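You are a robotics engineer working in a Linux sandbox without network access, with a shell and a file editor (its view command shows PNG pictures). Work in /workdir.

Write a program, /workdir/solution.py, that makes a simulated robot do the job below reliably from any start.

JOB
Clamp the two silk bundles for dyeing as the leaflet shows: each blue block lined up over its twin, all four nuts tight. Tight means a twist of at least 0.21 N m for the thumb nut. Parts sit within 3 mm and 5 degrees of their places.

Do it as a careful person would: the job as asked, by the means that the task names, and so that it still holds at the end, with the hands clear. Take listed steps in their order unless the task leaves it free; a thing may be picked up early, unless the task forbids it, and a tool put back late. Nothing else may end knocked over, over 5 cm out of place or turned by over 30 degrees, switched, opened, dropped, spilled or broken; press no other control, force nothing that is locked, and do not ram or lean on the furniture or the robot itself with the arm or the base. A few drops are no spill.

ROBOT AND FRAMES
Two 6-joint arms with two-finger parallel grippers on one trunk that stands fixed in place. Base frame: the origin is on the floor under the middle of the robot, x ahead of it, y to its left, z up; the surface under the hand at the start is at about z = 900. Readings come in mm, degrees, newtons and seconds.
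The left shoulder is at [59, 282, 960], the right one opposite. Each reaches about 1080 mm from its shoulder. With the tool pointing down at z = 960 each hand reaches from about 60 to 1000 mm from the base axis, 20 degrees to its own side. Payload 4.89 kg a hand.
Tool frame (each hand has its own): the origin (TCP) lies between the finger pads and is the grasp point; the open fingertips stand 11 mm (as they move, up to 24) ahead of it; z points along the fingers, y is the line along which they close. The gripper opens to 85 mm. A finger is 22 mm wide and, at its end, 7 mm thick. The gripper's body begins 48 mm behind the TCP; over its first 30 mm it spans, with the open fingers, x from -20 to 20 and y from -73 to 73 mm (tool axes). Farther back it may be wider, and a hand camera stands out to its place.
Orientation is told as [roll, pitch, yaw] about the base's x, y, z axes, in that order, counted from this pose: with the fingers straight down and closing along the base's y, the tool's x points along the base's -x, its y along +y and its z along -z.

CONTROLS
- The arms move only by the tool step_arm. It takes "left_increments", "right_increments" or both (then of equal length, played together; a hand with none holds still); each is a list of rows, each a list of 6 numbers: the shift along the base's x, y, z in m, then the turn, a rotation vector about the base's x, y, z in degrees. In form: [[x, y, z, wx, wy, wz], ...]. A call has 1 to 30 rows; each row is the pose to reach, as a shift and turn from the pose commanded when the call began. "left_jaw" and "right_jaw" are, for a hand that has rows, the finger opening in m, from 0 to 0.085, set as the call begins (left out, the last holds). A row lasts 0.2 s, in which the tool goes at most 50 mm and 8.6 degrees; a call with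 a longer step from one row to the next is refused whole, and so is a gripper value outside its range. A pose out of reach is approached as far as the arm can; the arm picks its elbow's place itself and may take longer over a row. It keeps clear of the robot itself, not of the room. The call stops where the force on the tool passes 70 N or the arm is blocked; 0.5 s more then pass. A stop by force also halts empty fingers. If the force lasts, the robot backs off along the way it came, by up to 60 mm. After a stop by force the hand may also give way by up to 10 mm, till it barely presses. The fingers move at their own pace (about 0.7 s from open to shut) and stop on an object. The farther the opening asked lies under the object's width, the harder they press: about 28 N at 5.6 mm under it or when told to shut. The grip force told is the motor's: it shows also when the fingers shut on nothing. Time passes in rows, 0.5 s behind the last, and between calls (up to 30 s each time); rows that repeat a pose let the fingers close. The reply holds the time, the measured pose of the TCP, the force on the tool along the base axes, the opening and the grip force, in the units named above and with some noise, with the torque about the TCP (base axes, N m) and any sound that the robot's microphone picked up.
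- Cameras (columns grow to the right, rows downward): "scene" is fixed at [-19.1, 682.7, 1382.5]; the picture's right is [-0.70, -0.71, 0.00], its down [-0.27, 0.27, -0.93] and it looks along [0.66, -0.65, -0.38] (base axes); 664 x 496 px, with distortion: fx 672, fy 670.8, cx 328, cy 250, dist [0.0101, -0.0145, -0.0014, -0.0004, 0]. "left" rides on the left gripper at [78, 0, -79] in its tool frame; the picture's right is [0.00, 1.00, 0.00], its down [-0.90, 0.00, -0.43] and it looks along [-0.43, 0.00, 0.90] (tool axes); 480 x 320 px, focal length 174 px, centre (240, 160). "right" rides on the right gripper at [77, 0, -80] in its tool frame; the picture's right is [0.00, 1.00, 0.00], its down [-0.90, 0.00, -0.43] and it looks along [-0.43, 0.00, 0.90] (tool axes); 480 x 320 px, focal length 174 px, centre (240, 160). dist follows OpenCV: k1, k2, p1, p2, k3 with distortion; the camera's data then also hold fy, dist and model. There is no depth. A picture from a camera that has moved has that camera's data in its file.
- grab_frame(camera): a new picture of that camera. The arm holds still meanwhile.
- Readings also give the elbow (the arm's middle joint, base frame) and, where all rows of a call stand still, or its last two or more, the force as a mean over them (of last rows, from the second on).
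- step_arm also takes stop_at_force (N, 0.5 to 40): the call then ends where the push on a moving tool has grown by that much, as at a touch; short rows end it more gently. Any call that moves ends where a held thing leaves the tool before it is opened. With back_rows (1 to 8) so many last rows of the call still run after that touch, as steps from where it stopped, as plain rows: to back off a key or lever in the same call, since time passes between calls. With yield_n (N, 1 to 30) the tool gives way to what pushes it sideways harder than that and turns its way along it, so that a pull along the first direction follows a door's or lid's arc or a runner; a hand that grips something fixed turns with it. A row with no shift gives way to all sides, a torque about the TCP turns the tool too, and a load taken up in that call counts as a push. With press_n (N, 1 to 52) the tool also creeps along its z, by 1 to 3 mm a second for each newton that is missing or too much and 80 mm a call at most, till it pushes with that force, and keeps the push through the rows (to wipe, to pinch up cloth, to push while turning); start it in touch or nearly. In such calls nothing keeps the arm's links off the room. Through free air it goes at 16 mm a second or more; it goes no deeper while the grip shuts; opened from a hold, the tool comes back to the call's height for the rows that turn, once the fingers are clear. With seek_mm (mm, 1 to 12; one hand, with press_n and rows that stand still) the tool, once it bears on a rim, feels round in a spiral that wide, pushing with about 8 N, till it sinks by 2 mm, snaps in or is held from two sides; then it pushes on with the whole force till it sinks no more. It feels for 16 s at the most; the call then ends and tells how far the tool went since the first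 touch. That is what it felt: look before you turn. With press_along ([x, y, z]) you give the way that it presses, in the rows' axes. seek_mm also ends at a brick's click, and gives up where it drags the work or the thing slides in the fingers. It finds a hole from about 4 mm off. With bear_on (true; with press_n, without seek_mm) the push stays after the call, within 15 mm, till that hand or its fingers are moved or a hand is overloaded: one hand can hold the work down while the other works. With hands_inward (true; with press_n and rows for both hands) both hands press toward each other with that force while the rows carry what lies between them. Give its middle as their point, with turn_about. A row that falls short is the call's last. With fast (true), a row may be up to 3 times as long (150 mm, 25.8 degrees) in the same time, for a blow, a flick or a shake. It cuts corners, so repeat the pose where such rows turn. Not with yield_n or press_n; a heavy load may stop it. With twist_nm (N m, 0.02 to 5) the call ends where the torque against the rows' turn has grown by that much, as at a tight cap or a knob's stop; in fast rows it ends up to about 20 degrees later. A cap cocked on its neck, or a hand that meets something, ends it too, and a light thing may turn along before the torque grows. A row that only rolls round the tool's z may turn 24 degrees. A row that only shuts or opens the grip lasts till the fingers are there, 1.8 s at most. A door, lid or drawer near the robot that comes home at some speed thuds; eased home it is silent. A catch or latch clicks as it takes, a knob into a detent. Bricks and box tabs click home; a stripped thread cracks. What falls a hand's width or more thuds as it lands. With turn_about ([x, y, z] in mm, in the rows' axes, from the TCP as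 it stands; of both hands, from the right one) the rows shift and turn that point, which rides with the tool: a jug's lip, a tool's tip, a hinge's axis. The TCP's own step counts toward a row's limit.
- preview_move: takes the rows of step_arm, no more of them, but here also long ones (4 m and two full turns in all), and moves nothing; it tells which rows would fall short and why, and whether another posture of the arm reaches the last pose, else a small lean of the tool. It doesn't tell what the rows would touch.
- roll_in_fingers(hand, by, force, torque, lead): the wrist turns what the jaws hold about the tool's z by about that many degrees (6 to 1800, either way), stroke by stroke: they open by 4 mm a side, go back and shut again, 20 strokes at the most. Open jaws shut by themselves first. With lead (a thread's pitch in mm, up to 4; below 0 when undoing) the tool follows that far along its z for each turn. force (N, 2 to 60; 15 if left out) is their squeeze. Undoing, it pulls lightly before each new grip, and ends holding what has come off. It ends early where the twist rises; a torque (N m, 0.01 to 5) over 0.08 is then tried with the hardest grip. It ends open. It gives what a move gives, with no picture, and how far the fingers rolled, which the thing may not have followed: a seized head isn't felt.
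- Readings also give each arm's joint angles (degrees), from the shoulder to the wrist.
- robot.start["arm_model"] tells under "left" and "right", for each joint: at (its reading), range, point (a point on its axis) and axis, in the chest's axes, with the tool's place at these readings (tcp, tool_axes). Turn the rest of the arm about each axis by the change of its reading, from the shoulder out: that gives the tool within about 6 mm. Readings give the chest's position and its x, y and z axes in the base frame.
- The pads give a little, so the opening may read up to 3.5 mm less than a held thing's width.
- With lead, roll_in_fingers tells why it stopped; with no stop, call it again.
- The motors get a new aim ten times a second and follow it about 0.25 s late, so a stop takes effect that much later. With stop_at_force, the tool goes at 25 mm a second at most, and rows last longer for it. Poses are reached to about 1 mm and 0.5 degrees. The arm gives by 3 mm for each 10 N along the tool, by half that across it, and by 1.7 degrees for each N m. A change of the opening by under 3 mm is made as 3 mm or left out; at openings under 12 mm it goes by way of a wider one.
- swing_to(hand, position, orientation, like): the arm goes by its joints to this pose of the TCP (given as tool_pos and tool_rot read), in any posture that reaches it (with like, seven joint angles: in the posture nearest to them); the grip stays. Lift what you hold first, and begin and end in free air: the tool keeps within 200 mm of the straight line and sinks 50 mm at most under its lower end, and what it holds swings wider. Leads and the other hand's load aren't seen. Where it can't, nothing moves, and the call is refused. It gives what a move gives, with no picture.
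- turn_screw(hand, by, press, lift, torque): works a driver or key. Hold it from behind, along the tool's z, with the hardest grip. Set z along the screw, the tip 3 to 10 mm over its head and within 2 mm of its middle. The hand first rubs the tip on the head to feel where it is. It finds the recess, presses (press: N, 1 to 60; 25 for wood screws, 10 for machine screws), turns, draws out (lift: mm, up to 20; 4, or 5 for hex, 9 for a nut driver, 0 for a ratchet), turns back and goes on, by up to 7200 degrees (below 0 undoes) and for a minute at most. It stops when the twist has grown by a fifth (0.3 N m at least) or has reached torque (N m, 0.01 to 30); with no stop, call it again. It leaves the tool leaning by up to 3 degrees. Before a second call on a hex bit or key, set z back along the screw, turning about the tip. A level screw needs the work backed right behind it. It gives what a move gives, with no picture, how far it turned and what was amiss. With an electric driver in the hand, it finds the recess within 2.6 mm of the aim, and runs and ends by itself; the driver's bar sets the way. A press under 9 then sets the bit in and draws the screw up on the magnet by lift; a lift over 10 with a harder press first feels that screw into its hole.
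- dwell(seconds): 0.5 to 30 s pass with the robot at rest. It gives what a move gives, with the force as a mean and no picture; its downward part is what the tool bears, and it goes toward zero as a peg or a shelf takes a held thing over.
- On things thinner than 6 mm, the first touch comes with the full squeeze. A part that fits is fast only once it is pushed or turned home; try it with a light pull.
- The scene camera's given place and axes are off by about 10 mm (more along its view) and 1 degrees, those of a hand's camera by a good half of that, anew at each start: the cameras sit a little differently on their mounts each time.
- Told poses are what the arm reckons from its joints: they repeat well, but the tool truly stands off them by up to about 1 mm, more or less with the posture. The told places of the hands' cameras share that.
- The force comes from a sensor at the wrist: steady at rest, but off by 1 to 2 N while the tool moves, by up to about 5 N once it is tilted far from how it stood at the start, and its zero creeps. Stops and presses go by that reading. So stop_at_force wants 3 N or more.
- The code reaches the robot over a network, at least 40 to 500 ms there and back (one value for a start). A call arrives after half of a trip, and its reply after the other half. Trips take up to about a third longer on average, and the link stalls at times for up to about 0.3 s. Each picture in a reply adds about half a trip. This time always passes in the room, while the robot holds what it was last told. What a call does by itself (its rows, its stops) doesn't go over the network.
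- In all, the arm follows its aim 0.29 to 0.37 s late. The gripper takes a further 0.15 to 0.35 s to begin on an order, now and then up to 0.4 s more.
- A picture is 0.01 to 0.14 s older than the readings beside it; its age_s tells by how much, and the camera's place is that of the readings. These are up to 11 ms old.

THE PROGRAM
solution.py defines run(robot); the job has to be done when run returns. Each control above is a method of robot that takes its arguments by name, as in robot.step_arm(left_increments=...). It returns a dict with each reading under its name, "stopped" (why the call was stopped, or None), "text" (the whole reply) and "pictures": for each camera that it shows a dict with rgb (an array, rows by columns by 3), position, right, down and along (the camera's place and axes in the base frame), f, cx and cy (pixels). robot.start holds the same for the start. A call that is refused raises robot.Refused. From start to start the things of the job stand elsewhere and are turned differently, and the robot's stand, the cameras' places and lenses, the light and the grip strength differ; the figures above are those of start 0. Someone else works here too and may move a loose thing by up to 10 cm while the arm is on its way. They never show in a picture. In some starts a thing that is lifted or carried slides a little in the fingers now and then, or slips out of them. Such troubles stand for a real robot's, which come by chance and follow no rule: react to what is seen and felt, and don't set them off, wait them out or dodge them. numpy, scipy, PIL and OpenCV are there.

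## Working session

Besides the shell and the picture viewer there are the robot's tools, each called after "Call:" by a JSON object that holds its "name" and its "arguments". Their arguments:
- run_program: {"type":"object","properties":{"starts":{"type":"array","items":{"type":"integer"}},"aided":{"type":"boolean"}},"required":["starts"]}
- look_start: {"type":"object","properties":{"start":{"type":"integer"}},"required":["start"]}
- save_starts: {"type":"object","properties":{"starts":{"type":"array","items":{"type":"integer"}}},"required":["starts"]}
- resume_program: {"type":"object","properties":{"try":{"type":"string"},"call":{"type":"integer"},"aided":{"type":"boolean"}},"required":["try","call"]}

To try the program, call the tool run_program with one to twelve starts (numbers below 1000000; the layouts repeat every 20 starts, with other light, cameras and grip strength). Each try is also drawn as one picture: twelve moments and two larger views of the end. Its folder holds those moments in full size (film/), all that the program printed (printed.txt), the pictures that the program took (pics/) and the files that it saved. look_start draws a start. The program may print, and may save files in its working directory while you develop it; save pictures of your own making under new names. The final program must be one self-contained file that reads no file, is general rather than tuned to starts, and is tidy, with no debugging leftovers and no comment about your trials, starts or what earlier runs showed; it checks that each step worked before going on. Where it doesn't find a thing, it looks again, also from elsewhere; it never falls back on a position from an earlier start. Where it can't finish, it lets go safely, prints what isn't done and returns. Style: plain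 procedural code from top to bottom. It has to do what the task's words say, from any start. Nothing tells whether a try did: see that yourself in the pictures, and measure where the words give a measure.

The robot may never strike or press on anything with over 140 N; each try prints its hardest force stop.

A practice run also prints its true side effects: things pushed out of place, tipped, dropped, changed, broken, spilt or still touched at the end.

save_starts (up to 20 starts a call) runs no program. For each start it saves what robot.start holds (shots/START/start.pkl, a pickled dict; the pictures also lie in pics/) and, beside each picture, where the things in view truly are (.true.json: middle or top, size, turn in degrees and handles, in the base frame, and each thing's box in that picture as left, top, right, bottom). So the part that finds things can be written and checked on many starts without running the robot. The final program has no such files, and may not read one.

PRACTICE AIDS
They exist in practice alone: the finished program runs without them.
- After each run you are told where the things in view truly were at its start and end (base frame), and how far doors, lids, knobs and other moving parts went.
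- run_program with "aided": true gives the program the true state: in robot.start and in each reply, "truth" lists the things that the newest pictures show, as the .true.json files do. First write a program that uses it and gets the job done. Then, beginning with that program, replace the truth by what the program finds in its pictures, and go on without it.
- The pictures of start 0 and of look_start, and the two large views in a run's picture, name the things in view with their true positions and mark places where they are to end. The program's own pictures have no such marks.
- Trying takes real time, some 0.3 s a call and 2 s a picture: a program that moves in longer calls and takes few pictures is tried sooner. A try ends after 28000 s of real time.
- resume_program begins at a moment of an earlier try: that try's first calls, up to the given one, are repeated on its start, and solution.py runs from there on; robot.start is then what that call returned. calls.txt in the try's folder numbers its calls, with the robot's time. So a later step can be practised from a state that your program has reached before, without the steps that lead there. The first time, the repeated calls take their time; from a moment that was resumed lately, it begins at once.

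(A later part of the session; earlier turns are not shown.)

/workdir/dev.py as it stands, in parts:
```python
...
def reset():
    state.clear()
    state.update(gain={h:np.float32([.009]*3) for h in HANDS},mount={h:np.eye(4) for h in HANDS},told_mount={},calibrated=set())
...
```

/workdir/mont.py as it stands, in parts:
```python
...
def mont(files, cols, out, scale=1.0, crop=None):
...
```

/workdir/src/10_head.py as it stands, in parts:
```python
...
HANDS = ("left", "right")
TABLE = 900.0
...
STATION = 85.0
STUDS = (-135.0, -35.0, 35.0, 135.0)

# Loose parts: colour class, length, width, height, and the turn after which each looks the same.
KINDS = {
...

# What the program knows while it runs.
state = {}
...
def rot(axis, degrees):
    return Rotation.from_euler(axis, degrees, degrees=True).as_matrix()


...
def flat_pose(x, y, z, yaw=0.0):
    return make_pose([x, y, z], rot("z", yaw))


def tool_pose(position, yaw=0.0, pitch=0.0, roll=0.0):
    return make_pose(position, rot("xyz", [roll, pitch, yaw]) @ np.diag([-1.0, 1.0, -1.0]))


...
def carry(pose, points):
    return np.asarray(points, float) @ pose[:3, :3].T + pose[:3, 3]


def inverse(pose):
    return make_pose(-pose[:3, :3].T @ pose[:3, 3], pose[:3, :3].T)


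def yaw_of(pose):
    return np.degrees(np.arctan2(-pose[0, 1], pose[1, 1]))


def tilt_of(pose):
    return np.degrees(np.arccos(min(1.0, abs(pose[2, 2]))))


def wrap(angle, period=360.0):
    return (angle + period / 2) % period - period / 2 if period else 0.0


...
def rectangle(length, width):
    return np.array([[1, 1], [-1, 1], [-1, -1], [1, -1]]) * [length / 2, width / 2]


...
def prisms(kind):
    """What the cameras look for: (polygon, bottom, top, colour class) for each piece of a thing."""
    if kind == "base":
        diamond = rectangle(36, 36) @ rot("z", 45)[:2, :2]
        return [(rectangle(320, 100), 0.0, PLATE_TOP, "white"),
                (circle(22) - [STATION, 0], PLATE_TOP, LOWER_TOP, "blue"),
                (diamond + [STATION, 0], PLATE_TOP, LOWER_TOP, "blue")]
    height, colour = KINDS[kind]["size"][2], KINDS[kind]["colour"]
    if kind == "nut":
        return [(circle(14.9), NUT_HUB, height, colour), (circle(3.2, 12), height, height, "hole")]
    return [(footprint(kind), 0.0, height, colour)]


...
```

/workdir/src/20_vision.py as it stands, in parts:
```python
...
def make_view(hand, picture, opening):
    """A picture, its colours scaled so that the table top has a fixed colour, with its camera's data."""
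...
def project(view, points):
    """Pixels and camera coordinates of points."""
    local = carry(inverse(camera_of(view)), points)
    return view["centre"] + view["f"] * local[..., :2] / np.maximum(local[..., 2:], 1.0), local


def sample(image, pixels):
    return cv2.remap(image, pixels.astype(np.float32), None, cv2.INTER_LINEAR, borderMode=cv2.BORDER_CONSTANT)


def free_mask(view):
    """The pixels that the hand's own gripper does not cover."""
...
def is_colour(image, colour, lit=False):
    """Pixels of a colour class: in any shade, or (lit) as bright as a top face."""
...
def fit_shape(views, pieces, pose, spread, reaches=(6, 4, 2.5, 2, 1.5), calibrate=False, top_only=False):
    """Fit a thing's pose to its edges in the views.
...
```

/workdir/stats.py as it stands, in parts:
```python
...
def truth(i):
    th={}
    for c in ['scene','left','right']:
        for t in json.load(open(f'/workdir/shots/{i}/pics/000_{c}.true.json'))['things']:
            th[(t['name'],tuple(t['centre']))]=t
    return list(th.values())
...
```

```bash
cd /workdir; cat src/20_vision.py; cat dev.py; cat t1.py; cat lib0.py; cat stats.py; cat mont.py
```

```text
# ---------------------------------------------------------------- pictures

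def make_view(hand, picture, opening):
    """A picture, its colours scaled so that the table top has a fixed colour, with its camera's data."""
    rgb = picture["rgb"].astype(np.float32)
    r, g, b = rgb[..., 0], rgb[..., 1], rgb[..., 2]
    brown = (r > 1.08 * g) & (g > 1.12 * b) & (r < 1.7 * g) & (g < 1.9 * b) & (r > 45)
    if brown.mean() > 0.04:
        state["gain"][hand] = np.float32([1.22, 1.0, 0.775]) / np.median(rgb[brown], axis=0)
    axes = np.array([picture["right"], picture["down"], picture["along"]], float).T
    return dict(hand=hand, opening=opening, f=picture["f"], centre=np.array([picture["cx"], picture["cy"]]) - 0.5,
                image=cv2.GaussianBlur(rgb * state["gain"][hand], (0, 0), 0.6),
                told=make_pose(picture["position"], Rotation.from_matrix(axes).as_matrix()))


def camera_of(view):
    return view["told"] @ state["mount"][view["hand"]]


def tool_of(view):
    return view["told"] @ inverse(state["told_mount"][view["hand"]])


def project(view, points):
    """Pixels and camera coordinates of points."""
    local = carry(inverse(camera_of(view)), points)
    return view["centre"] + view["f"] * local[..., :2] / np.maximum(local[..., 2:], 1.0), local


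def sample(image, pixels):
    return cv2.remap(image, pixels.astype(np.float32), None, cv2.INTER_LINEAR, borderMode=cv2.BORDER_CONSTANT)


def free_mask(view):
    """The pixels that the hand's own gripper does not cover."""
    half, tip = view["opening"] / 2, fingertip(view["opening"])
    pieces = [[(11, half, tip), (11, half + 8, tip), (11, half, tip - 38), (11, half + 14, tip - 38)],
              [(14, half + 1, tip - 38), (14, half + 26, tip - 43), (14, half + 26, tip - 58), (14, half, tip - 58)],
              [(20, half + 1, tip - 41), (20, half + 13, tip - 41), (20, 7, -66), (20, 24, -72)],
              [(20, half + 15, tip - 45), (20, half + 30, tip - 45), (20, 55, -80), (20, 76, -80)],
              [(16, 0, -48), (16, 30, -48), (32, 0, -72), (32, 40, -72)]]
    mask = np.ones(view["image"].shape[:2], np.uint8)
    for piece in pieces:
        for side in (1, -1):
            corners = np.vstack([np.multiply(piece, [1, side, 1]), np.multiply(piece, [-1, side, 1])])
            pixels, _ = project(view, carry(tool_of(view), corners))
            cv2.fillConvexPoly(mask, cv2.convexHull(np.round(pixels).astype(np.int32)), 0)
    margin = 3 if view["hand"] in state["calibrated"] else 14
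    mask = cv2.erode(mask, cv2.getStructuringElement(cv2.MORPH_ELLIPSE, (2 * margin + 1,) * 2))
    mask[:3], mask[-3:], mask[:, :3], mask[:, -3:] = 0, 0, 0, 0
    return mask.astype(np.float32)


def is_colour(image, colour, lit=False):
    """Pixels of a colour class: in any shade, or (lit) as bright as a top face."""
    r, g, b = image[..., 0] + 0.01, image[..., 1] + 0.01, image[..., 2] + 0.01
    red, blue = r / g, b / g
    if colour == "blue":
        return (b > 1.3 * r) & (b > 0.3)
    if colour == "yellow":
        return (blue < 0.63) & (red < 1.17) & (g > (1.2 if lit else 0.6))
    if colour == "white":
        return (blue > 0.88) & (blue < 1.2) & (red < 1.11) & (g > (1.25 if lit else 0.7))
    if colour == "wood":
        return (blue > 0.56) & (blue < 0.88) & (red > 1.06) & (red < 1.3) & (g > (1.25 if lit else 0.7))
    if colour == "dark":
        return (g < 0.7) & (b < 1.3 * r) & ((blue > 0.86) | (g < 0.33))
    return (blue > 0.66) & (blue < 0.88) & (red > 1.1) & (red < 1.36) & (g < 1.25) & (g > 0.55)


# ---------------------------------------------------------------- fitting shapes to edges

def outline(view, pose, prism, top_only):
    """Points on a prism's outline as the camera sees it, and the outline's outward normals in the picture."""
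    polygon, bottom, top, _ = prism
    eye = carry(inverse(pose), camera_of(view)[:3, 3])
    spacing = min(6.0, max(1.5, np.ptp(polygon, axis=0).min() / 14))
    points, directions = along_polygon(polygon, spacing)
    outward = np.c_[directions[:, 1], -directions[:, 0]]
    facing = np.sum((eye[:2] - points) * outward, axis=1) > 0
    local = at_height(points, top if top_only else np.where(facing, bottom, top))
    world = carry(pose, local)
    pixels, _ = project(view, world)
    ahead, _ = project(view, carry(pose, local + at_height(directions, 0.0)))
    normals = (ahead - pixels)[:, ::-1] * [-1, 1]
    return world, pixels, normals / (np.linalg.norm(normals, axis=1, keepdims=True) + 1e-9)


def find_edges(view, mask, pose, prism, reach, top_only):
    """Match a prism's outline to edges within reach pixels.

    Gives the matched points, their edge pixels and normals, and how many points are in sight and in all.
    """
    world, pixels, normals = outline(view, pose, prism, top_only)
    total, colour = len(world), prism[3]
    steps = np.arange(-reach - 2.5, reach + 2.6, 0.5)
    rays = pixels[:, None] + steps[:, None] * normals[:, None]
    free = sample(mask, rays) > 0.99
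    seen = free[:, len(steps) // 2] & (project(view, world)[1][:, 2] > 20)
    profile = sample(view["image"], rays)
    slope = profile[:, 2:] - profile[:, :-2]
    strength = np.linalg.norm(slope, axis=2)
    inside, outside = profile[:, :-10], profile[:, 10:]
    darkens = (inside - outside).sum(axis=2)
    if colour == "hole":
        fits = (darkens < -0.1) & (inside[..., 1] < 0.5) & (outside[..., 1] < 0.8)
    elif top_only:
        fits = is_colour(inside, colour) & (slope[:, 4:-4].sum(axis=2) < 0)
    elif colour == "wood":
        fits = is_colour(inside, colour) & ((darkens > 0.3) | ~is_colour(outside, colour))
    else:
        fits = is_colour(inside, colour) & ~is_colour(outside, colour)
    before, here, after = strength[:, 3:-5], strength[:, 4:-4], strength[:, 5:-3]
    peak = (here >= before) & (here > after) & (here > 0.035) & fits & free[:, 5:-5]
    merit = peak * np.sqrt(here) * np.exp(-0.5 * (steps[5:-5] / reach) ** 2)
    rows, best = np.arange(total), merit.argmax(axis=1)
    before, here, after = before[rows, best], here[rows, best], after[rows, best]
    offset = steps[5:-5][best] + 0.25 * (after - before) / np.maximum(2 * here - before - after, 1e-6)
    found = seen & (merit[rows, best] > 0)
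    return world[found], (pixels + offset[:, None] * normals)[found], normals[found], seen.sum(), total


def nudge(step):
    """The pose of a small shift (mm) and turn (radians)."""
    return make_pose(step[:3], Rotation.from_rotvec(step[3:]).as_matrix())


def fit_shape(views, pieces, pose, spread, reaches=(6, 4, 2.5, 2, 1.5), calibrate=False, top_only=False):
    """Fit a thing's pose to its edges in the views.

    spread tells how far the pose may be off in the thing's own axes (mm, degrees; 0 holds it).
    With calibrate, the camera's seat on the hand is fitted too. Gives the pose, the share of
    the outline in sight that lies on edges, and the share of the outline that is in sight.
    """
    hand = views[0]["hand"]
    sigma = np.r_[spread[:3], np.radians(spread[3:]), 0.25, np.array([8, 8, 8, 0.02, 0.02, 0.02]) * calibrate]
    scaled = np.zeros(13)
    masks = [free_mask(view) for view in views]
    support = sight = 0.0
    for reach in reaches:
        matches, seen, total = [], 0, 0
        for view, mask in zip(views, masks):
            for prism in pieces:
                world, pixels, normals, n_seen, n_total = find_edges(view, mask, pose, prism, reach, top_only)
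                matches.append((view, carry(inverse(pose), world), pixels, normals, prism[3] != "hole"))
                seen, total = seen + n_seen, total + n_total
        for _ in range(3):
            rows, errors = [], []
            for view, points, pixels, normals, outer in matches:
                placed, local = project(view, carry(pose, points))
                ray = -np.sum(normals * local[:, :2], axis=1) / local[:, 2]
                by_camera = np.c_[normals, ray] * view["f"] / local[:, 2:]
                by_part = by_camera @ camera_of(view)[:3, :3].T @ pose[:3, :3]
                rows.append(np.c_[by_part, np.cross(points, by_part), np.full(len(points), 1.0 * outer),
                                  -by_camera, -np.cross(local, by_camera)])
                errors.append(np.sum((pixels - placed) * normals, axis=1) - outer * scaled[6] * sigma[6])
            rows, errors = np.vstack(rows) * sigma, np.concatenate(errors)
            weights = 4 / (1 + (errors / (0.25 * reach)) ** 2) ** 2
            step = np.linalg.solve((rows.T * weights) @ rows + np.eye(13), rows.T @ (weights * errors) - scaled)
            scaled += step
            pose = pose @ nudge(step[:6] * sigma[:6])
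            if calibrate:
                state["mount"][hand] = state["mount"][hand] @ nudge(step[7:] * sigma[7:])
        support, sight = np.sum(np.abs(errors) < 0.9) / max(seen, 1), seen / total
    return pose, support, sight
import glob,pickle,numpy as np,cv2
src=''.join(open(f).read() for f in sorted(glob.glob('/workdir/src/*.py')))
exec(compile(src,'sol','exec'))
np.set_printoptions(precision=2,suppress=True,linewidth=170)
def reset():
    state.clear()
    state.update(gain={h:np.float32([.009]*3) for h in HANDS},mount={h:np.eye(4) for h in HANDS},told_mount={},calibrated=set())
def oldview(f,hand='left'):
    pic,r,t=pickle.load(open(f,'rb'))
    v=make_view(hand,pic,r[hand+'_width'])
    ro=r[hand+'_tool_rot']; v['tool']=tool_pose(r[hand+'_tool_pos'],ro[2],ro[1],ro[0]); v['truth']=t
    state['told_mount'].setdefault(hand,inverse(v['tool'])@v['told'])
    return v
def show(v,items=(),scale=3,crop=None,mask=True,top_only=False):
    im=np.clip(v['image'][...,::-1]*115,0,255).astype(np.uint8)
    im=cv2.resize(im,None,fx=scale,fy=scale,interpolation=cv2.INTER_CUBIC)
    m=free_mask(v)
    if mask:
        cs,_=cv2.findContours(cv2.resize(m.astype(np.uint8),None,fx=scale,fy=scale),cv2.RETR_LIST,cv2.CHAIN_APPROX_NONE)
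        cv2.drawContours(im,cs,-1,(255,0,255),1)
    for kind,pose in items:
        for pr in (prisms(kind) if isinstance(kind,str) else kind):
            w,p,n=outline(v,pose,pr,top_only)
            for q in p:
                if abs(q).max()<2000: cv2.circle(im,tuple(np.round((q+.5)*scale-.5).astype(int).tolist()),1,(0,0,255),-1)
            w,p,n,_,_=find_edges(v,m,pose,pr,2,top_only)
            for q in p: cv2.circle(im,tuple(np.round((q+.5)*scale-.5).astype(int).tolist()),1,(0,255,0),-1)
    if crop: im=im[crop[1]*scale:crop[3]*scale,crop[0]*scale:crop[2]*scale]
    return im
def ps(p): return '(%.2f %.2f %.2f) y%.2f t%.2f'%(*p[:3,3],yaw_of(p),tilt_of(p))
from dev import *
from mont import mont
reset()
vs=[oldview(f) for f in sorted(glob.glob('runs/004_start0/c??.pkl'))]
FLAT=[10,10,0,0,0,5]
P=flat_pose(605,70,900,-90)
P,s,g=fit_shape(vs,prisms('base'),P,FLAT,(12,10,8,6,4,2.5,2,1.5),calibrate=True)
state['calibrated'].add('left')
P,s,g=fit_shape(vs,prisms('base'),P,FLAT,(2,1.5,1.5),calibrate=True)
M=state['mount']['left']
print(ps(P),s,g,M[:3,3],Rotation.from_matrix(M[:3,:3]).as_rotvec(degrees=True))
for v in vs:
    Q,s,g=fit_shape([v],prisms('base'),P,FLAT); Q2,_,_=fit_shape([v],prisms('base'),P,[10,10,5,0,0,5]); print(ps(Q),'%.2f %.2f'%(s,g),ps(Q2))
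mont([show(vs[k],[('base',P)],2) for k in (0,4,6,13)]+[show(oldview(f'runs/004_start0/jaw{w}.pkl'),[],2) for w in (56,30)],2,'v/a.png')
pickle.dump(state,open('st0.pkl','wb'))
import numpy as np, cv2, pickle
from scipy.spatial.transform import Rotation as Rot
S={}; CMD={}
def pose(h):
    r=S['r']; return np.array(r[h+'_tool_pos'],float), Rot.from_euler('xyz',r[h+'_tool_rot'],degrees=True)
def init(robot):
    S['r']=robot.start
    for h in('left','right'): CMD[h]=pose(h)
def note(r,h=None,tag=''):
    S['r']=r
    if h:
        print(tag,r['time'],r[h+'_tool_pos'],r[h+'_tool_rot'],'F',r[h+'_wrist_force'],'T',r[h+'_torque'],'w',r[h+'_width'],r[h+'_gripper_force'],'STOP' if r['stopped'] else '')
        for l in r['text'].split('\n'):
            if not l.startswith(('time','left_','right_','chest','left joints','right joints')): print('     |',l)
    return r
def go(robot,h,p,rpy=(0,0,0),jaw=None,step=40,hold=1,**kw):
    p0,R0=CMD[h]; R1=Rot.from_euler('xyz',rpy,degrees=True)
    p=np.array(p,float)
    d=p-p0; w=(R1*R0.inv()).as_rotvec(degrees=True)
    n=int(max(1,np.ceil(np.linalg.norm(d)/step),np.ceil(np.linalg.norm(w)/8)))
    rows=[list(np.r_[d*k/n/1000,w*k/n]) for k in range(1,n+1)]
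    rows+= [rows[-1]]*hold
    a={h+'_increments':rows}
    if jaw is not None: a[h+'_jaw']=jaw/1000
    r=note(robot.step_arm(**a,**kw),h,'go %s %s'%(np.round(p,1),kw or ''))
    CMD[h]=pose(h) if (r['stopped'] or 'press_n' in kw) else (p,R1)
    return r
def snap(robot,h,name):
    r=robot.grab_frame(camera=h)
    pic=r['pictures'][h]
    pickle.dump((pic,{k:v for k,v in S['r'].items() if k!='pictures'},r.get('truth')),open(name+'.pkl','wb'))
    cv2.imwrite(name+'.png',pic['rgb'][:,:,::-1])
    return r
def tip(w): return np.interp(w,[0,12,30,44,56,70,85],[23.9,24.2,23.5,22.2,19.9,16.6,11.1])
def tr(robot,h,name):
    r=snap(robot,h,name)
    print('  TRUE',[(t['name'].split()[-1],[int(c) for c in t['centre']],int(t['yaw']),t['tilt']) for t in r['truth'] if t['centre'][2]>910 and t['centre'][2]<1000])
def yaw_of(h): return CMD[h][1].as_euler('xyz',degrees=True)[2]
def roll(robot,h,by,jaw=None,wait=0,step=23,dz=0,hold=0,**kw):
    n=int(np.ceil(abs(by)/step))
    rows=[[0]*6]*wait+[[0,0,dz*k/n/1000,0,0,by*k/n] for k in range(1,n+1)]
    rows+=[rows[-1]]*hold
    a={h+'_increments':rows}
    if jaw is not None: a[h+'_jaw']=jaw/1000
    r=note(robot.step_arm(**a,**kw),h,'roll %d'%by)
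    CMD[h]=(CMD[h][0]+[0,0,dz],Rot.from_euler('z',by,degrees=True)*CMD[h][1])
    if r['stopped']: CMD[h]=(CMD[h][0],Rot.from_euler('z',pose(h)[1].as_euler('xyz',degrees=True)[2],degrees=True))
    return r
import pickle,json,numpy as np,cv2
def truth(i):
    th={}
    for c in ['scene','left','right']:
        for t in json.load(open(f'/workdir/shots/{i}/pics/000_{c}.true.json'))['things']:
            th[(t['name'],tuple(t['centre']))]=t
    return list(th.values())
if __name__=='__main__':
  out={}
  for i in range(20):
    s=pickle.load(open(f'shots/{i}/start.pkl','rb'))
    for h in ('left','right'):
        p=s['pictures'][h]; im=p['rgb'].astype(float)
        r,g,b=im[...,0],im[...,1],im[...,2]
        m=(r>1.08*g)&(g>1.12*b)&(r<1.7*g)&(g<1.9*b)&(r>45)
        tab=np.median(im[m],0)
        out.setdefault('TABLE',[]).append(tab)
        out.setdefault('TABLEratio',[]).append([tab[0]/tab[1],tab[2]/tab[1],m.mean()])
        Rc=np.array([p['right'],p['down'],p['along']])
        for t in truth(i):
            X=np.array(t['centre']); X[2]=t['foot_top_z'][1]
            if 'base' in t['name']: X[2]=915
            if 'leaf' in t['name']: continue
            c=Rc@(X-p['position']); u,v=c[:2]/c[2]*p['f']+[240,160]
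            if not(8<u<472 and 8<v<175): continue
            u,v=int(u),int(v); pa=im[v-4:v+5,u-4:u+5].reshape(-1,3)
            d=np.linalg.norm(pa-tab,axis=1); col=np.median(pa[d>=np.percentile(d,60)],0)
            out.setdefault(t['name'],[]).append(col/tab)
  np.set_printoptions(precision=2,suppress=True,linewidth=150)
  for k,v in out.items():
    v=np.array(v); print(k,len(v)); q=np.c_[v,v[:,0]/v[:,1],v[:,2]/v[:,1]]
    print(np.percentile(q,[0,10,50,90,100],axis=0).T)
import sys, cv2, numpy as np
def mont(files, cols, out, scale=1.0, crop=None):
    ims=[]
    for f in files:
        im=cv2.imread(f) if isinstance(f,str) else f
        if crop: im=im[crop[1]:crop[3],crop[0]:crop[2]]
        if scale!=1: im=cv2.resize(im,None,fx=scale,fy=scale,interpolation=cv2.INTER_CUBIC if scale>1 else cv2.INTER_AREA)
        ims.append(im)
    h=max(i.shape[0] for i in ims); w=max(i.shape[1] for i in ims)
    rows=(len(ims)+cols-1)//cols
    M=np.zeros((rows*h,cols*w,3),np.uint8)
    for k,i in enumerate(ims):
        M[k//cols*h:k//cols*h+i.shape[0],k%cols*w:k%cols*w+i.shape[1]]=i
    cv2.imwrite(out,M)
```

```bash
cd /workdir; python -c "
from mont import mont
mont(['shots/%d/pics/000_%s.png'%(i,c) for i in (0,8,18) for c in ('left','right','scene')],3,'v/a.png')
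from stats import truth
for t in truth(0): print(t)
"; python - <<'E'
import pickle
s=pickle.load(open('/workdir/shots/0/start.pkl','rb'))
print(s.keys()); print(s['arm_model'])
E
```

```text
{'name': 'dye clamp base', 'centre': [605.0, 70.0, 936.0], 'size': [320.0, 100.0, 73.0], 'yaw': -90.0, 'tilt': 0, 'foot_top_z': [900.0, 973.0], 'box': [291, 131, 454, 173]}
{'name': 'white silk bundle', 'centre': [583.0, -147.0, 907.0], 'size': [70.0, 56.0, 14.0], 'yaw': -20.0, 'tilt': 0, 'foot_top_z': [900.0, 914.0], 'box': [253, 125, 289, 162]}
{'name': 'round resist block', 'centre': [694.0, -171.0, 907.0], 'size': [44.0, 44.0, 15.0], 'yaw': -180.0, 'tilt': 0, 'foot_top_z': [900.0, 915.0], 'box': [249, 176, 267, 194]}
{'name': 'clamp bar', 'centre': [755.0, 145.0, 906.0], 'size': [128.0, 24.0, 12.0], 'yaw': -90.0, 'tilt': 0, 'foot_top_z': [900.0, 912.0], 'box': [348, 198, 401, 209]}
{'name': 'yellow silk bundle', 'centre': [551.0, 287.0, 907.0], 'size': [70.0, 56.0, 14.0], 'yaw': 159.0, 'tilt': 0, 'foot_top_z': [900.0, 914.0], 'box': [445, 109, 480, 148]}
{'name': 'square resist block', 'centre': [721.0, 285.0, 907.0], 'size': [51.0, 51.0, 15.0], 'yaw': -161.0, 'tilt': 0, 'foot_top_z': [900.0, 915.0], 'box': [420, 184, 447, 202]}
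{'name': 'clamp bar', 'centre': [750.0, -63.0, 906.0], 'size': [128.0, 24.0, 12.0], 'yaw': -95.0, 'tilt': 0, 'foot_top_z': [900.0, 912.0], 'box': [273, 195, 310, 208]}
{'name': 'thumb nut', 'centre': [734.0, 378.0, 908.0], 'size': [30.0, 30.0, 16.0], 'yaw': 92.0, 'tilt': 0, 'foot_top_z': [900.0, 916.0], 'box': [458, 192, 476, 204]}
{'name': 'thumb nut', 'centre': [520.0, 162.0, 908.0], 'size': [30.0, 30.0, 16.0], 'yaw': -93.0, 'tilt': 0, 'foot_top_z': [900.0, 916.0], 'box': [411, 108, 432, 123]}
{'name': 'thumb nut', 'centre': [692.0, 180.0, 908.0], 'size': [30.0, 30.0, 16.0], 'yaw': 97.0, 'tilt': 0, 'foot_top_z': [900.0, 916.0], 'box': [390, 178, 406, 191]}
{'name': 'thumb nut', 'centre': [700.0, -1.0, 908.0], 'size': [30.0, 30.0, 16.0], 'yaw': -179.0, 'tilt': 0, 'foot_top_z': [900.0, 916.0], 'box': [318, 181, 332, 193]}
{'name': 'dyeing leaflet', 'centre': [679.0, -450.0, 1033.0], 'size': [420.0, 193.0, 265.0], 'yaw': -90.0, 'tilt': 0, 'foot_top_z': [900.0, 1165.0], 'box': [0, 143, 232, 320]}
dict_keys(['stopped', 'text', 'time', 'left_tool_pos', 'left_tool_rot', 'left_wrist_force', 'left_torque', 'left_width', 'left_gripper_force', 'left_joint angles', 'left_elbow', 'right_tool_pos', 'right_tool_rot', 'right_wrist_force', 'right_torque', 'right_width', 'right_gripper_force', 'right_joint angles', 'right_elbow', 'chest position', 'chest axes', 'pictures', 'arm_model'])
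{'left': {'at': [0.58, -7.71, 0.0, 85.19, 77.59, 89.99, 0.45], 'range': [[-170.0, 170.0], [-95.0, 112.0], [0.0, 0.0], [2.0, 164.0], [-66.0, 273.0], [-170.0, 170.0], [-175.0, 175.0]], 'point': [[60.0, 420.0, 0.0], [58.6, 282.0, 0.0], [58.6, 282.0, 0.0], [2.9, 413.6, 421.2], [385.6, 409.7, 506.1], [384.3, 282.7, 506.1], [484.5, 281.7, 406.3]], 'axis': [[0.0, 0.0, -1.0], [0.0101, 0.9999, 0.0], [0.0, 0.0, 0.0], [0.0101, 0.9999, 0.0], [-0.0101, -0.9999, 0.0], [0.9999, -0.0101, 0.0019], [-0.0019, 0.0002, 1.0]], 'slides': [False, False, False, False, False, False, False], 'tcp': [484.7, 281.6, 264.3], 'tool_axes': [[-1.0, 0.0024, -0.0019], [0.0024, 1.0, -0.0002], [0.0019, -0.0002, -1.0]]}, 'right': {'at': [9.03, -0.31, 0.0, 82.34, 82.1, 89.99, 9.03], 'range': [[-170.0, 170.0], [-95.0, 112.0], [0.0, 0.0], [2.0, 164.0], [-66.0, 273.0], [-170.0, 170.0], [-175.0, 175.0]], 'point': [[60.0, -420.0, 0.0], [38.4, -283.7, 0.0], [38.4, -283.7, 0.0], [56.6, -413.5, 425.0], [440.0, -352.6, 479.4], [420.1, -227.1, 479.4], [519.0, -211.4, 379.5]], 'axis': [[0.0, 0.0, 1.0], [-0.1569, 0.9876, 0.0], [0.0, 0.0, 0.0], [-0.1569, 0.9876, 0.0], [0.1569, -0.9876, 0.0], [-0.9876, -0.1569, -0.0013], [0.0013, 0.0005, -1.0]], 'slides': [False, False, False, False, False, False, False], 'tcp': [519.2, -211.3, 237.5], 'tool_axes': [[-1.0, 0.0001, -0.0013], [0.0001, 1.0, 0.0005], [0.0013, 0.0005, -1.0]]}}
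```

View /workdir/v/a.png

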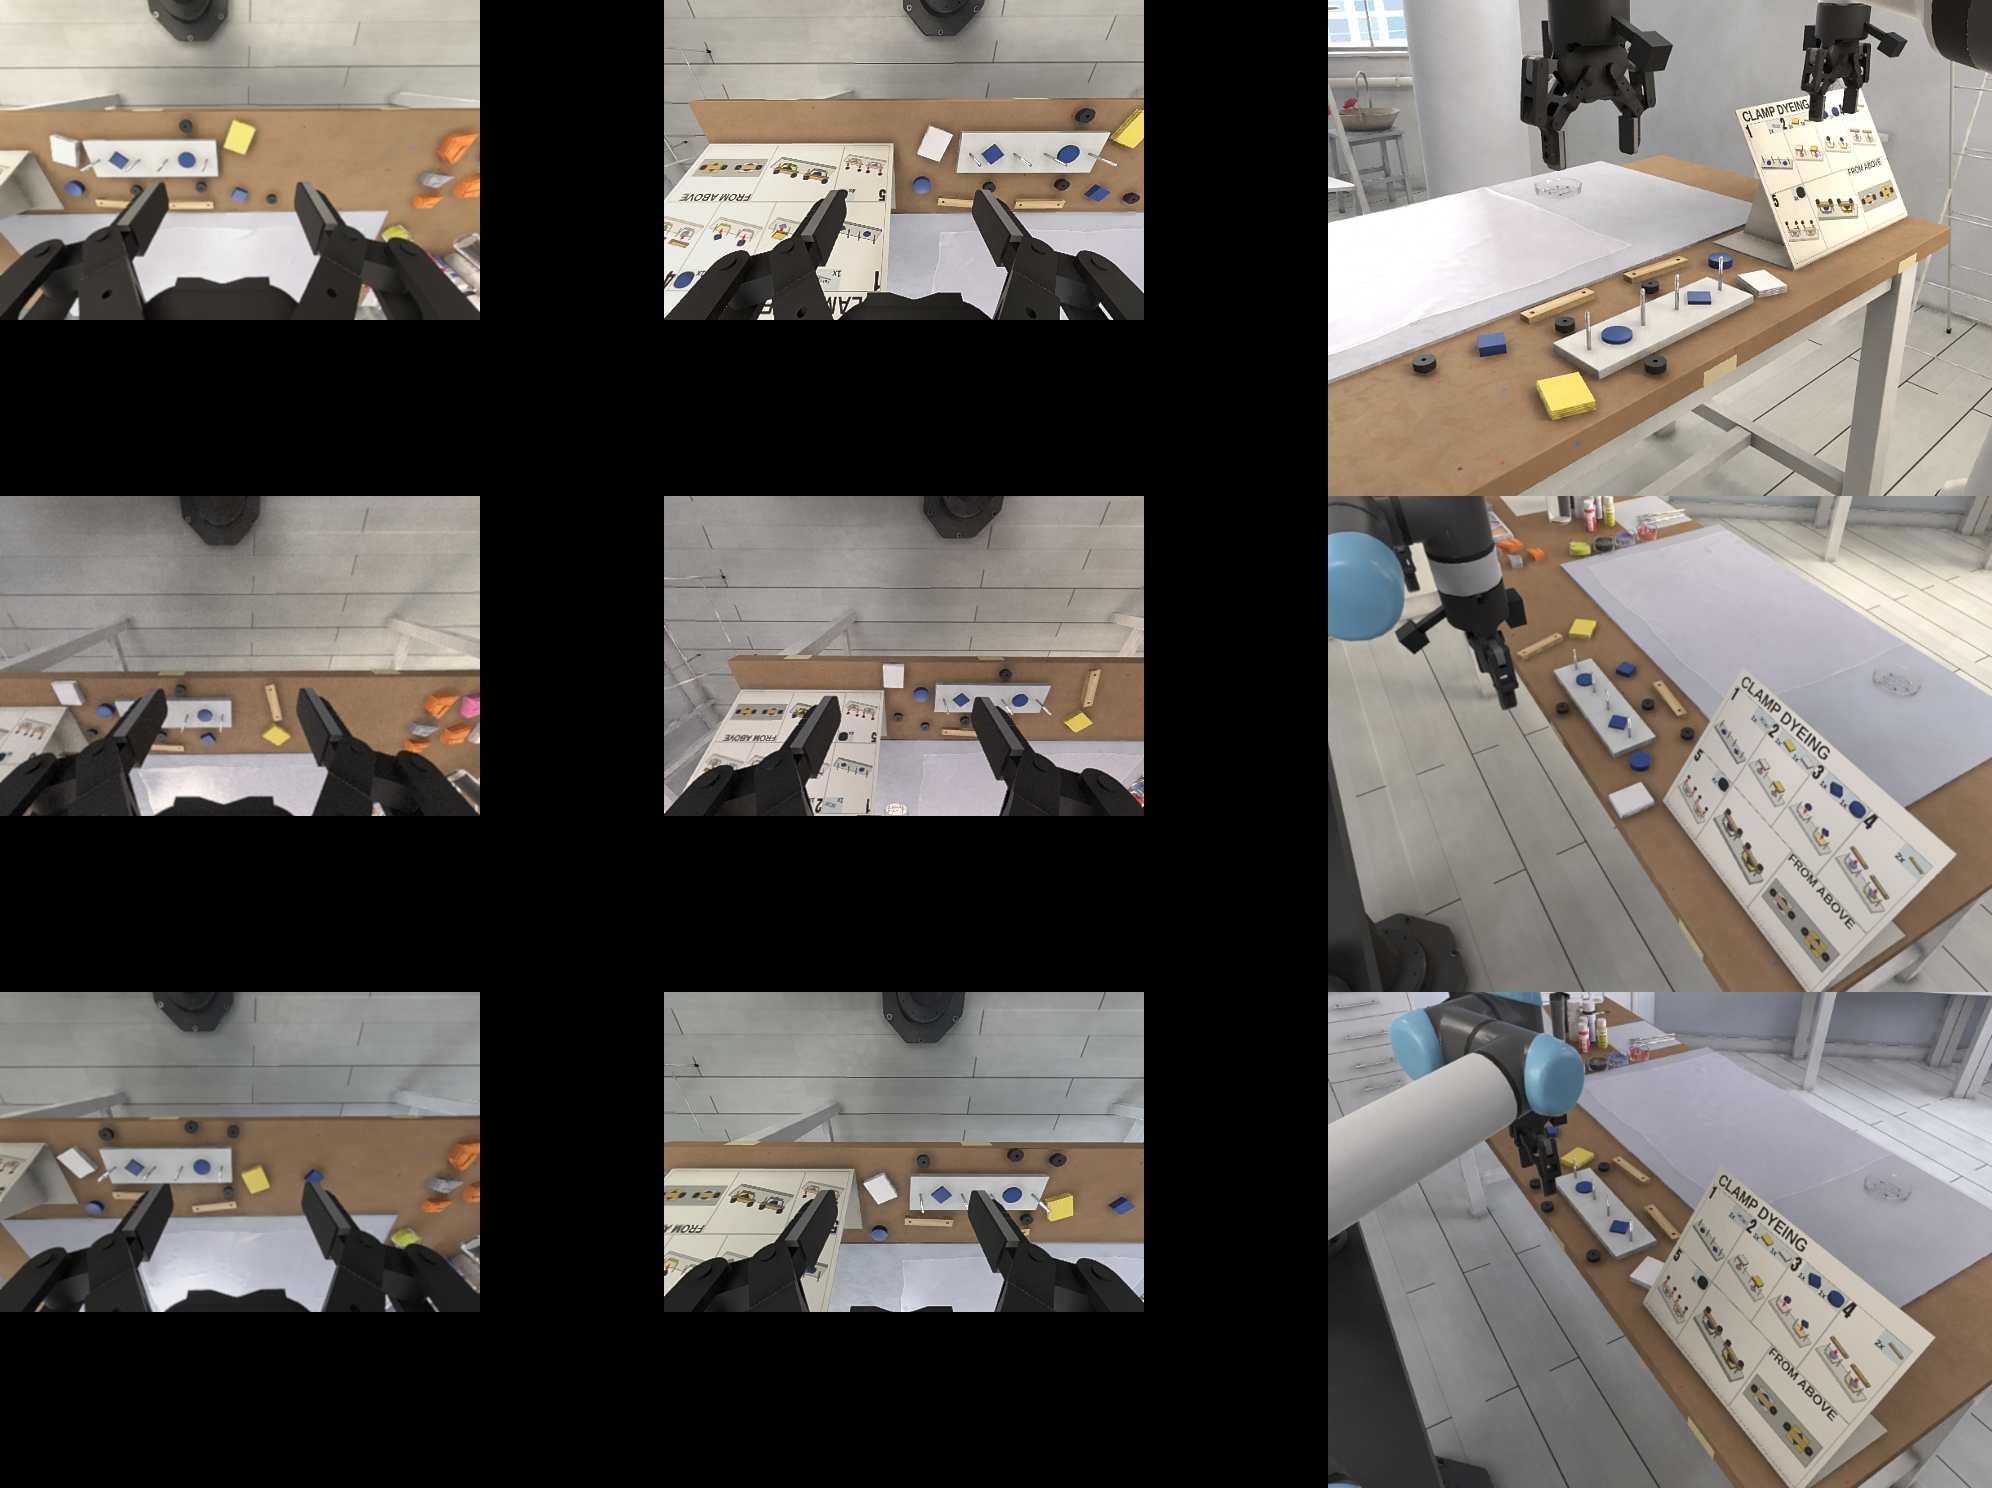

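```bash
cd /workdir; python - <<'E'
import pickle,numpy as np
from stats import truth
for i in range(20):
    s=pickle.load(open(f'/workdir/shots/{i}/start.pkl','rb'))
    T=truth(i)
    b=[t for t in T if 'base' in t['name']][0]; l=[t for t in T if 'leaf' in t['name']][0]
    print(i,s['left_tool_pos'],s['right_tool_pos'],s['left_tool_rot'][2],s['chest position'],b['centre'][:2],b['yaw'],l['centre'][:2],l['yaw'],l['size'],len(T))
E
cat > src/30_search.py <<'E'


# ---------------------------------------------------------------- searching the table

def table_map(views, colour, z):
    """Seen from above on the plane z: how much of each cell has the colour, and whether it is in sight."""
    points = np.dstack([MAP_X, MAP_Y, np.full(MAP_X.shape, z)])
    coloured, weights = np.zeros(MAP_X.shape, np.float32), np.zeros(MAP_X.shape, np.float32)
    for view in views:
        pixels, local = project(view, points)
        weight = sample(free_mask(view), pixels) * (local[..., 2] > 20) * (300 / np.linalg.norm(local, axis=2)) ** 4
        coloured += weight * sample(is_colour(view["image"], colour).astype(np.float32), pixels)
        weights += weight
    return coloured / (weights + 1e-9), (weights > 0.005).astype(np.float32)


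def stencils(polygon, yaw):
    """A band inside and a ring outside a turned polygon, as filters for the table map."""
    size = int(np.linalg.norm(polygon, axis=1).max() / CELL) + 9
    shape = np.zeros((2 * size + 1,) * 2, np.uint8)
    corners = polygon @ rot("z", yaw)[:2, :2].T / CELL + size
    cv2.fillPoly(shape, [np.round(corners * 16).astype(np.int32)], 1, shift=4)
    inner, outer = (CELL * cv2.distanceTransform(part, cv2.DIST_L2, 5) for part in (shape, 1 - shape))
    band, ring = (inner > 3) & (inner < 18), (outer > 5) & (outer < 13)
    return [part.astype(np.float32) / part.sum() for part in (band, ring)]


def candidates(views, polygon, colour, z, yaws, allowed=True, count=6, least_sight=0.4):
    """The places where a patch of this colour and shape stands out best, as poses on the table."""
    coloured, seen = table_map(views, colour, z)
    best, best_yaw = np.zeros(seen.shape), np.zeros(seen.shape)
    for yaw in yaws:
        (inside, inside_seen), (outside, outside_seen) = (
            [cv2.filter2D(layer, -1, stencil, borderType=cv2.BORDER_CONSTANT) for layer in (coloured * seen, seen)]
            for stencil in stencils(polygon, yaw))
        sight = np.minimum(inside_seen, outside_seen)
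        score = (inside / (inside_seen + 0.05) - outside / (outside_seen + 0.05)) * (sight > least_sight) * allowed
        best_yaw[score > best] = yaw
        best = np.maximum(best, score)
    poses = []
    while len(poses) < count and best.max() > 0.3:
        cell = np.unravel_index(best.argmax(), best.shape)
        poses.append(flat_pose(MAP_X[cell], MAP_Y[cell], TABLE, best_yaw[cell]))
        best[covered(polygon, poses[-1], 8)] = 0
    return poses


def covered(polygon, pose, margin):
    """The cells of the table map that lie within margin of a thing's bounding rectangle."""
    local = carry(inverse(pose), np.dstack([MAP_X, MAP_Y, np.full(MAP_X.shape, pose[2, 3])]))[..., :2]
    return np.all((local > polygon.min(axis=0) - margin) & (local < polygon.max(axis=0) + margin), axis=2)


def spot_base(view):
    """The bare base in one picture, with the share of its outline that fits, or None."""
    best, best_merit = None, 0.0
    for guess in candidates([view], PLATE, "white", TABLE + 10, range(0, 180, 5), count=3):
        for flip in (0, 180):
            pose, support, sight = fit_shape([view], prisms("base"), guess @ flat_pose(0, 0, 0, flip),
                                             [15, 15, 10, 2, 2, 6], (6, 5, 4, 3, 2, 1.5))
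            _, blocks, blocks_sight = fit_shape([view], prisms("base")[1:], pose, [1, 1, 0, 0, 0, 0], (2, 1.5))
            if support > 0.6 and blocks > 0.5 and blocks_sight > 0.3 and (support + blocks) * sight > best_merit:
                best, best_merit = pose, (support + blocks) * sight
    return best, best_merit
E
python - <<'E'
import re
p='/workdir/src/10_head.py'; s=open(p).read()
s=s.replace('''STUDS = (-135.0, -35.0, 35.0, 135.0)
''','''STUDS = (-135.0, -35.0, 35.0, 135.0)
PLATE = np.array([[160.0, 50.0], [-160.0, 50.0], [-160.0, -50.0], [160.0, -50.0]])
''').replace('(rectangle(320, 100), 0.0','(PLATE, 0.0').replace('''# What the program knows''','''# The part of the table that is searched, as a grid.
CELL = 2.0
MAP_X, MAP_Y = np.meshgrid(np.arange(340.0, 1040.0, CELL), np.arange(-640.0, 640.0, CELL))

# What the program knows''')
open(p,'w').write(s)
E
cat >> dev.py <<'E'
def startviews(i):
    s=pickle.load(open(f'/workdir/shots/{i}/start.pkl','rb')); out=[]
    for h in HANDS:
        v=make_view(h,s['pictures'][h],85); ro=s[h+'_tool_rot']
        state['told_mount'][h]=inverse(tool_pose(s[h+'_tool_pos'],ro[2],ro[1],ro[0]))@v['told']; out.append(v)
    return out
E
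cat > t2.py <<'E'
from dev import *
from stats import truth
import time
for i in range(20):
    reset(); b=[t for t in truth(i) if 'base' in t['name']][0]
    for v in startviews(i):
        t=time.time(); p,m=spot_base(v)
        print(i,v['hand'],'%.2f'%m,None if p is None else (np.round(p[:3,3]-[*b['centre'][:2],900]),round(wrap(yaw_of(p)-b['yaw']),1),round(tilt_of(p),1)),'%.1fs'%(time.time()-t))
E
python t2.py
```

```text
0 [484.8, 281.6, 1224.3] [519.2, -211.4, 1197.6] -0.1 [-0.0, 0.0, 960.1] [605.0, 70.0] -90.0 [679.0, -450.0] -90.0 [420.0, 193.0, 265.0] 12
1 [459.3, 120.2, 1187.8] [487.9, -276.4, 1234.1] -0.1 [0.0, 0.0, 960.0] [655.0, -30.0] -90.0 [701.0, -539.0] -87.0 [420.0, 193.0, 265.0] 12
0 left 1.87 (array([-7., -8., -9.]), np.float64(-0.8), np.float64(2.1)) 1.4s
0 right 1.51 (array([  1.,  15., -11.]), np.float64(1.0), np.float64(1.4)) 1.3s
1 left 1.12 (array([ 0., -2.,  8.]), np.float64(-0.1), np.float64(1.0)) 1.2s
1 right 1.42 (array([ 3.,  2., -9.]), np.float64(0.3), np.float64(0.1)) 1.2s
2 left 1.24 (array([ 20., -19.,  -9.]), np.float64(-0.2), np.float64(2.6)) 1.2s
2 right 1.50 (array([-1., -2., -6.]), np.float64(0.5), np.float64(0.3)) 1.2s
3 left 1.41 (array([ 0., -0.,  3.]), np.float64(-1.4), np.float64(0.7)) 1.3s
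3 right 1.79 (array([3., 6., 1.]), np.float64(-0.5), np.float64(0.1)) 1.3s
4 left 1.58 (array([-14.,  -6.,  -3.]), np.float64(-0.5), np.float64(1.7)) 1.3s
4 right 1.09 (array([  8.,   4., -15.]), np.float64(-0.0), np.float64(0.5)) 1.3s
5 left 1.32 (array([ 6.,  8., -2.]), np.float64(0.2), np.float64(0.8)) 1.3s
5 right 1.82 (array([-4., 11., -1.]), np.float64(0.5), np.float64(1.0)) 1.3s
6 left 1.80 (array([ 9.,  2., -7.]), np.float64(0.0), np.float64(0.4)) 1.3s
6 right 1.72 (array([  6.,   6., -10.]), np.float64(0.7), np.float64(1.7)) 1.3s
7 left 1.52 (array([ 4., -4., -5.]), np.float64(0.5), np.float64(0.9)) 1.4s
7 right 1.45 (array([-11.,  -3.,  15.]), np.float64(0.3), np.float64(0.5)) 1.4s
8 left 0.94 (array([ 1., -5.,  2.]), np.float64(-0.5), np.float64(1.0)) 1.4s
8 right 0.94 (array([ 5.,  7., -0.]), np.float64(0.2), np.float64(1.0)) 1.3s
9 left 1.80 (array([-6.,  1., -5.]), np.float64(-0.4), np.float64(1.0)) 1.3s
9 right 1.78 (array([ 2., -1.,  3.]), np.float64(0.3), np.float64(0.3)) 1.3s
10 left 1.55 (array([ 5., -9.,  1.]), np.float64(-1.0), np.float64(1.0)) 1.3s
10 right 1.72 (array([-10.,   2.,   8.]), np.float64(0.3), np.float64(0.2)) 1.3s
11 left 1.46 (array([-4., -1.,  0.]), np.float64(-0.5), np.float64(0.5)) 1.3s
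11 right 1.21 (array([ 2., -1., -8.]), np.float64(0.3), np.float64(1.0)) 1.3s
12 left 1.78 (array([ 7., -3., -6.]), np.float64(0.3), np.float64(0.7)) 1.3s
12 right 1.89 (array([ 6., -3., -5.]), np.float64(-0.5), np.float64(0.7)) 1.3s
13 left 1.37 (array([ 15., -15., -20.]), np.float64(-1.9), np.float64(2.9)) 1.3s
13 right 1.52 (array([ 2., -1.,  4.]), np.float64(0.0), np.float64(0.6)) 1.2s
14 left 1.94 (array([ 1., -3.,  1.]), np.float64(-0.4), np.float64(0.3)) 1.2s
14 right 1.74 (array([ 10.,   5., -14.]), np.float64(0.8), np.float64(0.9)) 1.2s
15 left 1.85 (array([-1.,  3.,  1.]), np.float64(-0.3), np.float64(0.3)) 1.2s
15 right 1.84 (array([-0.,  7., -3.]), np.float64(-0.1), np.float64(0.9)) 1.2s
16 left 1.38 (array([-4.,  0., -3.]), np.float64(0.9), np.float64(0.7)) 1.2s
16 right 1.40 (array([1., 5., 7.]), np.float64(0.2), np.float64(0.7)) 1.2s
17 left 1.38 (array([4., 1., 7.]), np.float64(0.3), np.float64(0.4)) 1.3s
17 right 1.57 (array([ 13., -11., -10.]), np.float64(-0.2), np.float64(0.7)) 1.2s
18 left 1.48 (array([-4., -3.,  3.]), np.float64(0.2), np.float64(0.8)) 1.2s
18 right 1.35 (array([ 7., -0.,  6.]), np.float64(0.0), np.float64(0.5)) 1.2s
19 left 1.54 (array([  2.,   7., -10.]), np.float64(0.2), np.float64(0.4)) 1.2s
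19 right 1.81 (array([  2.,   2., -14.]), np.float64(0.4), np.float64(0.9)) 1.3sTraceback (most recent call last):
  File "<stdin>", line 6, in <module>
IndexError: list index out of range
```

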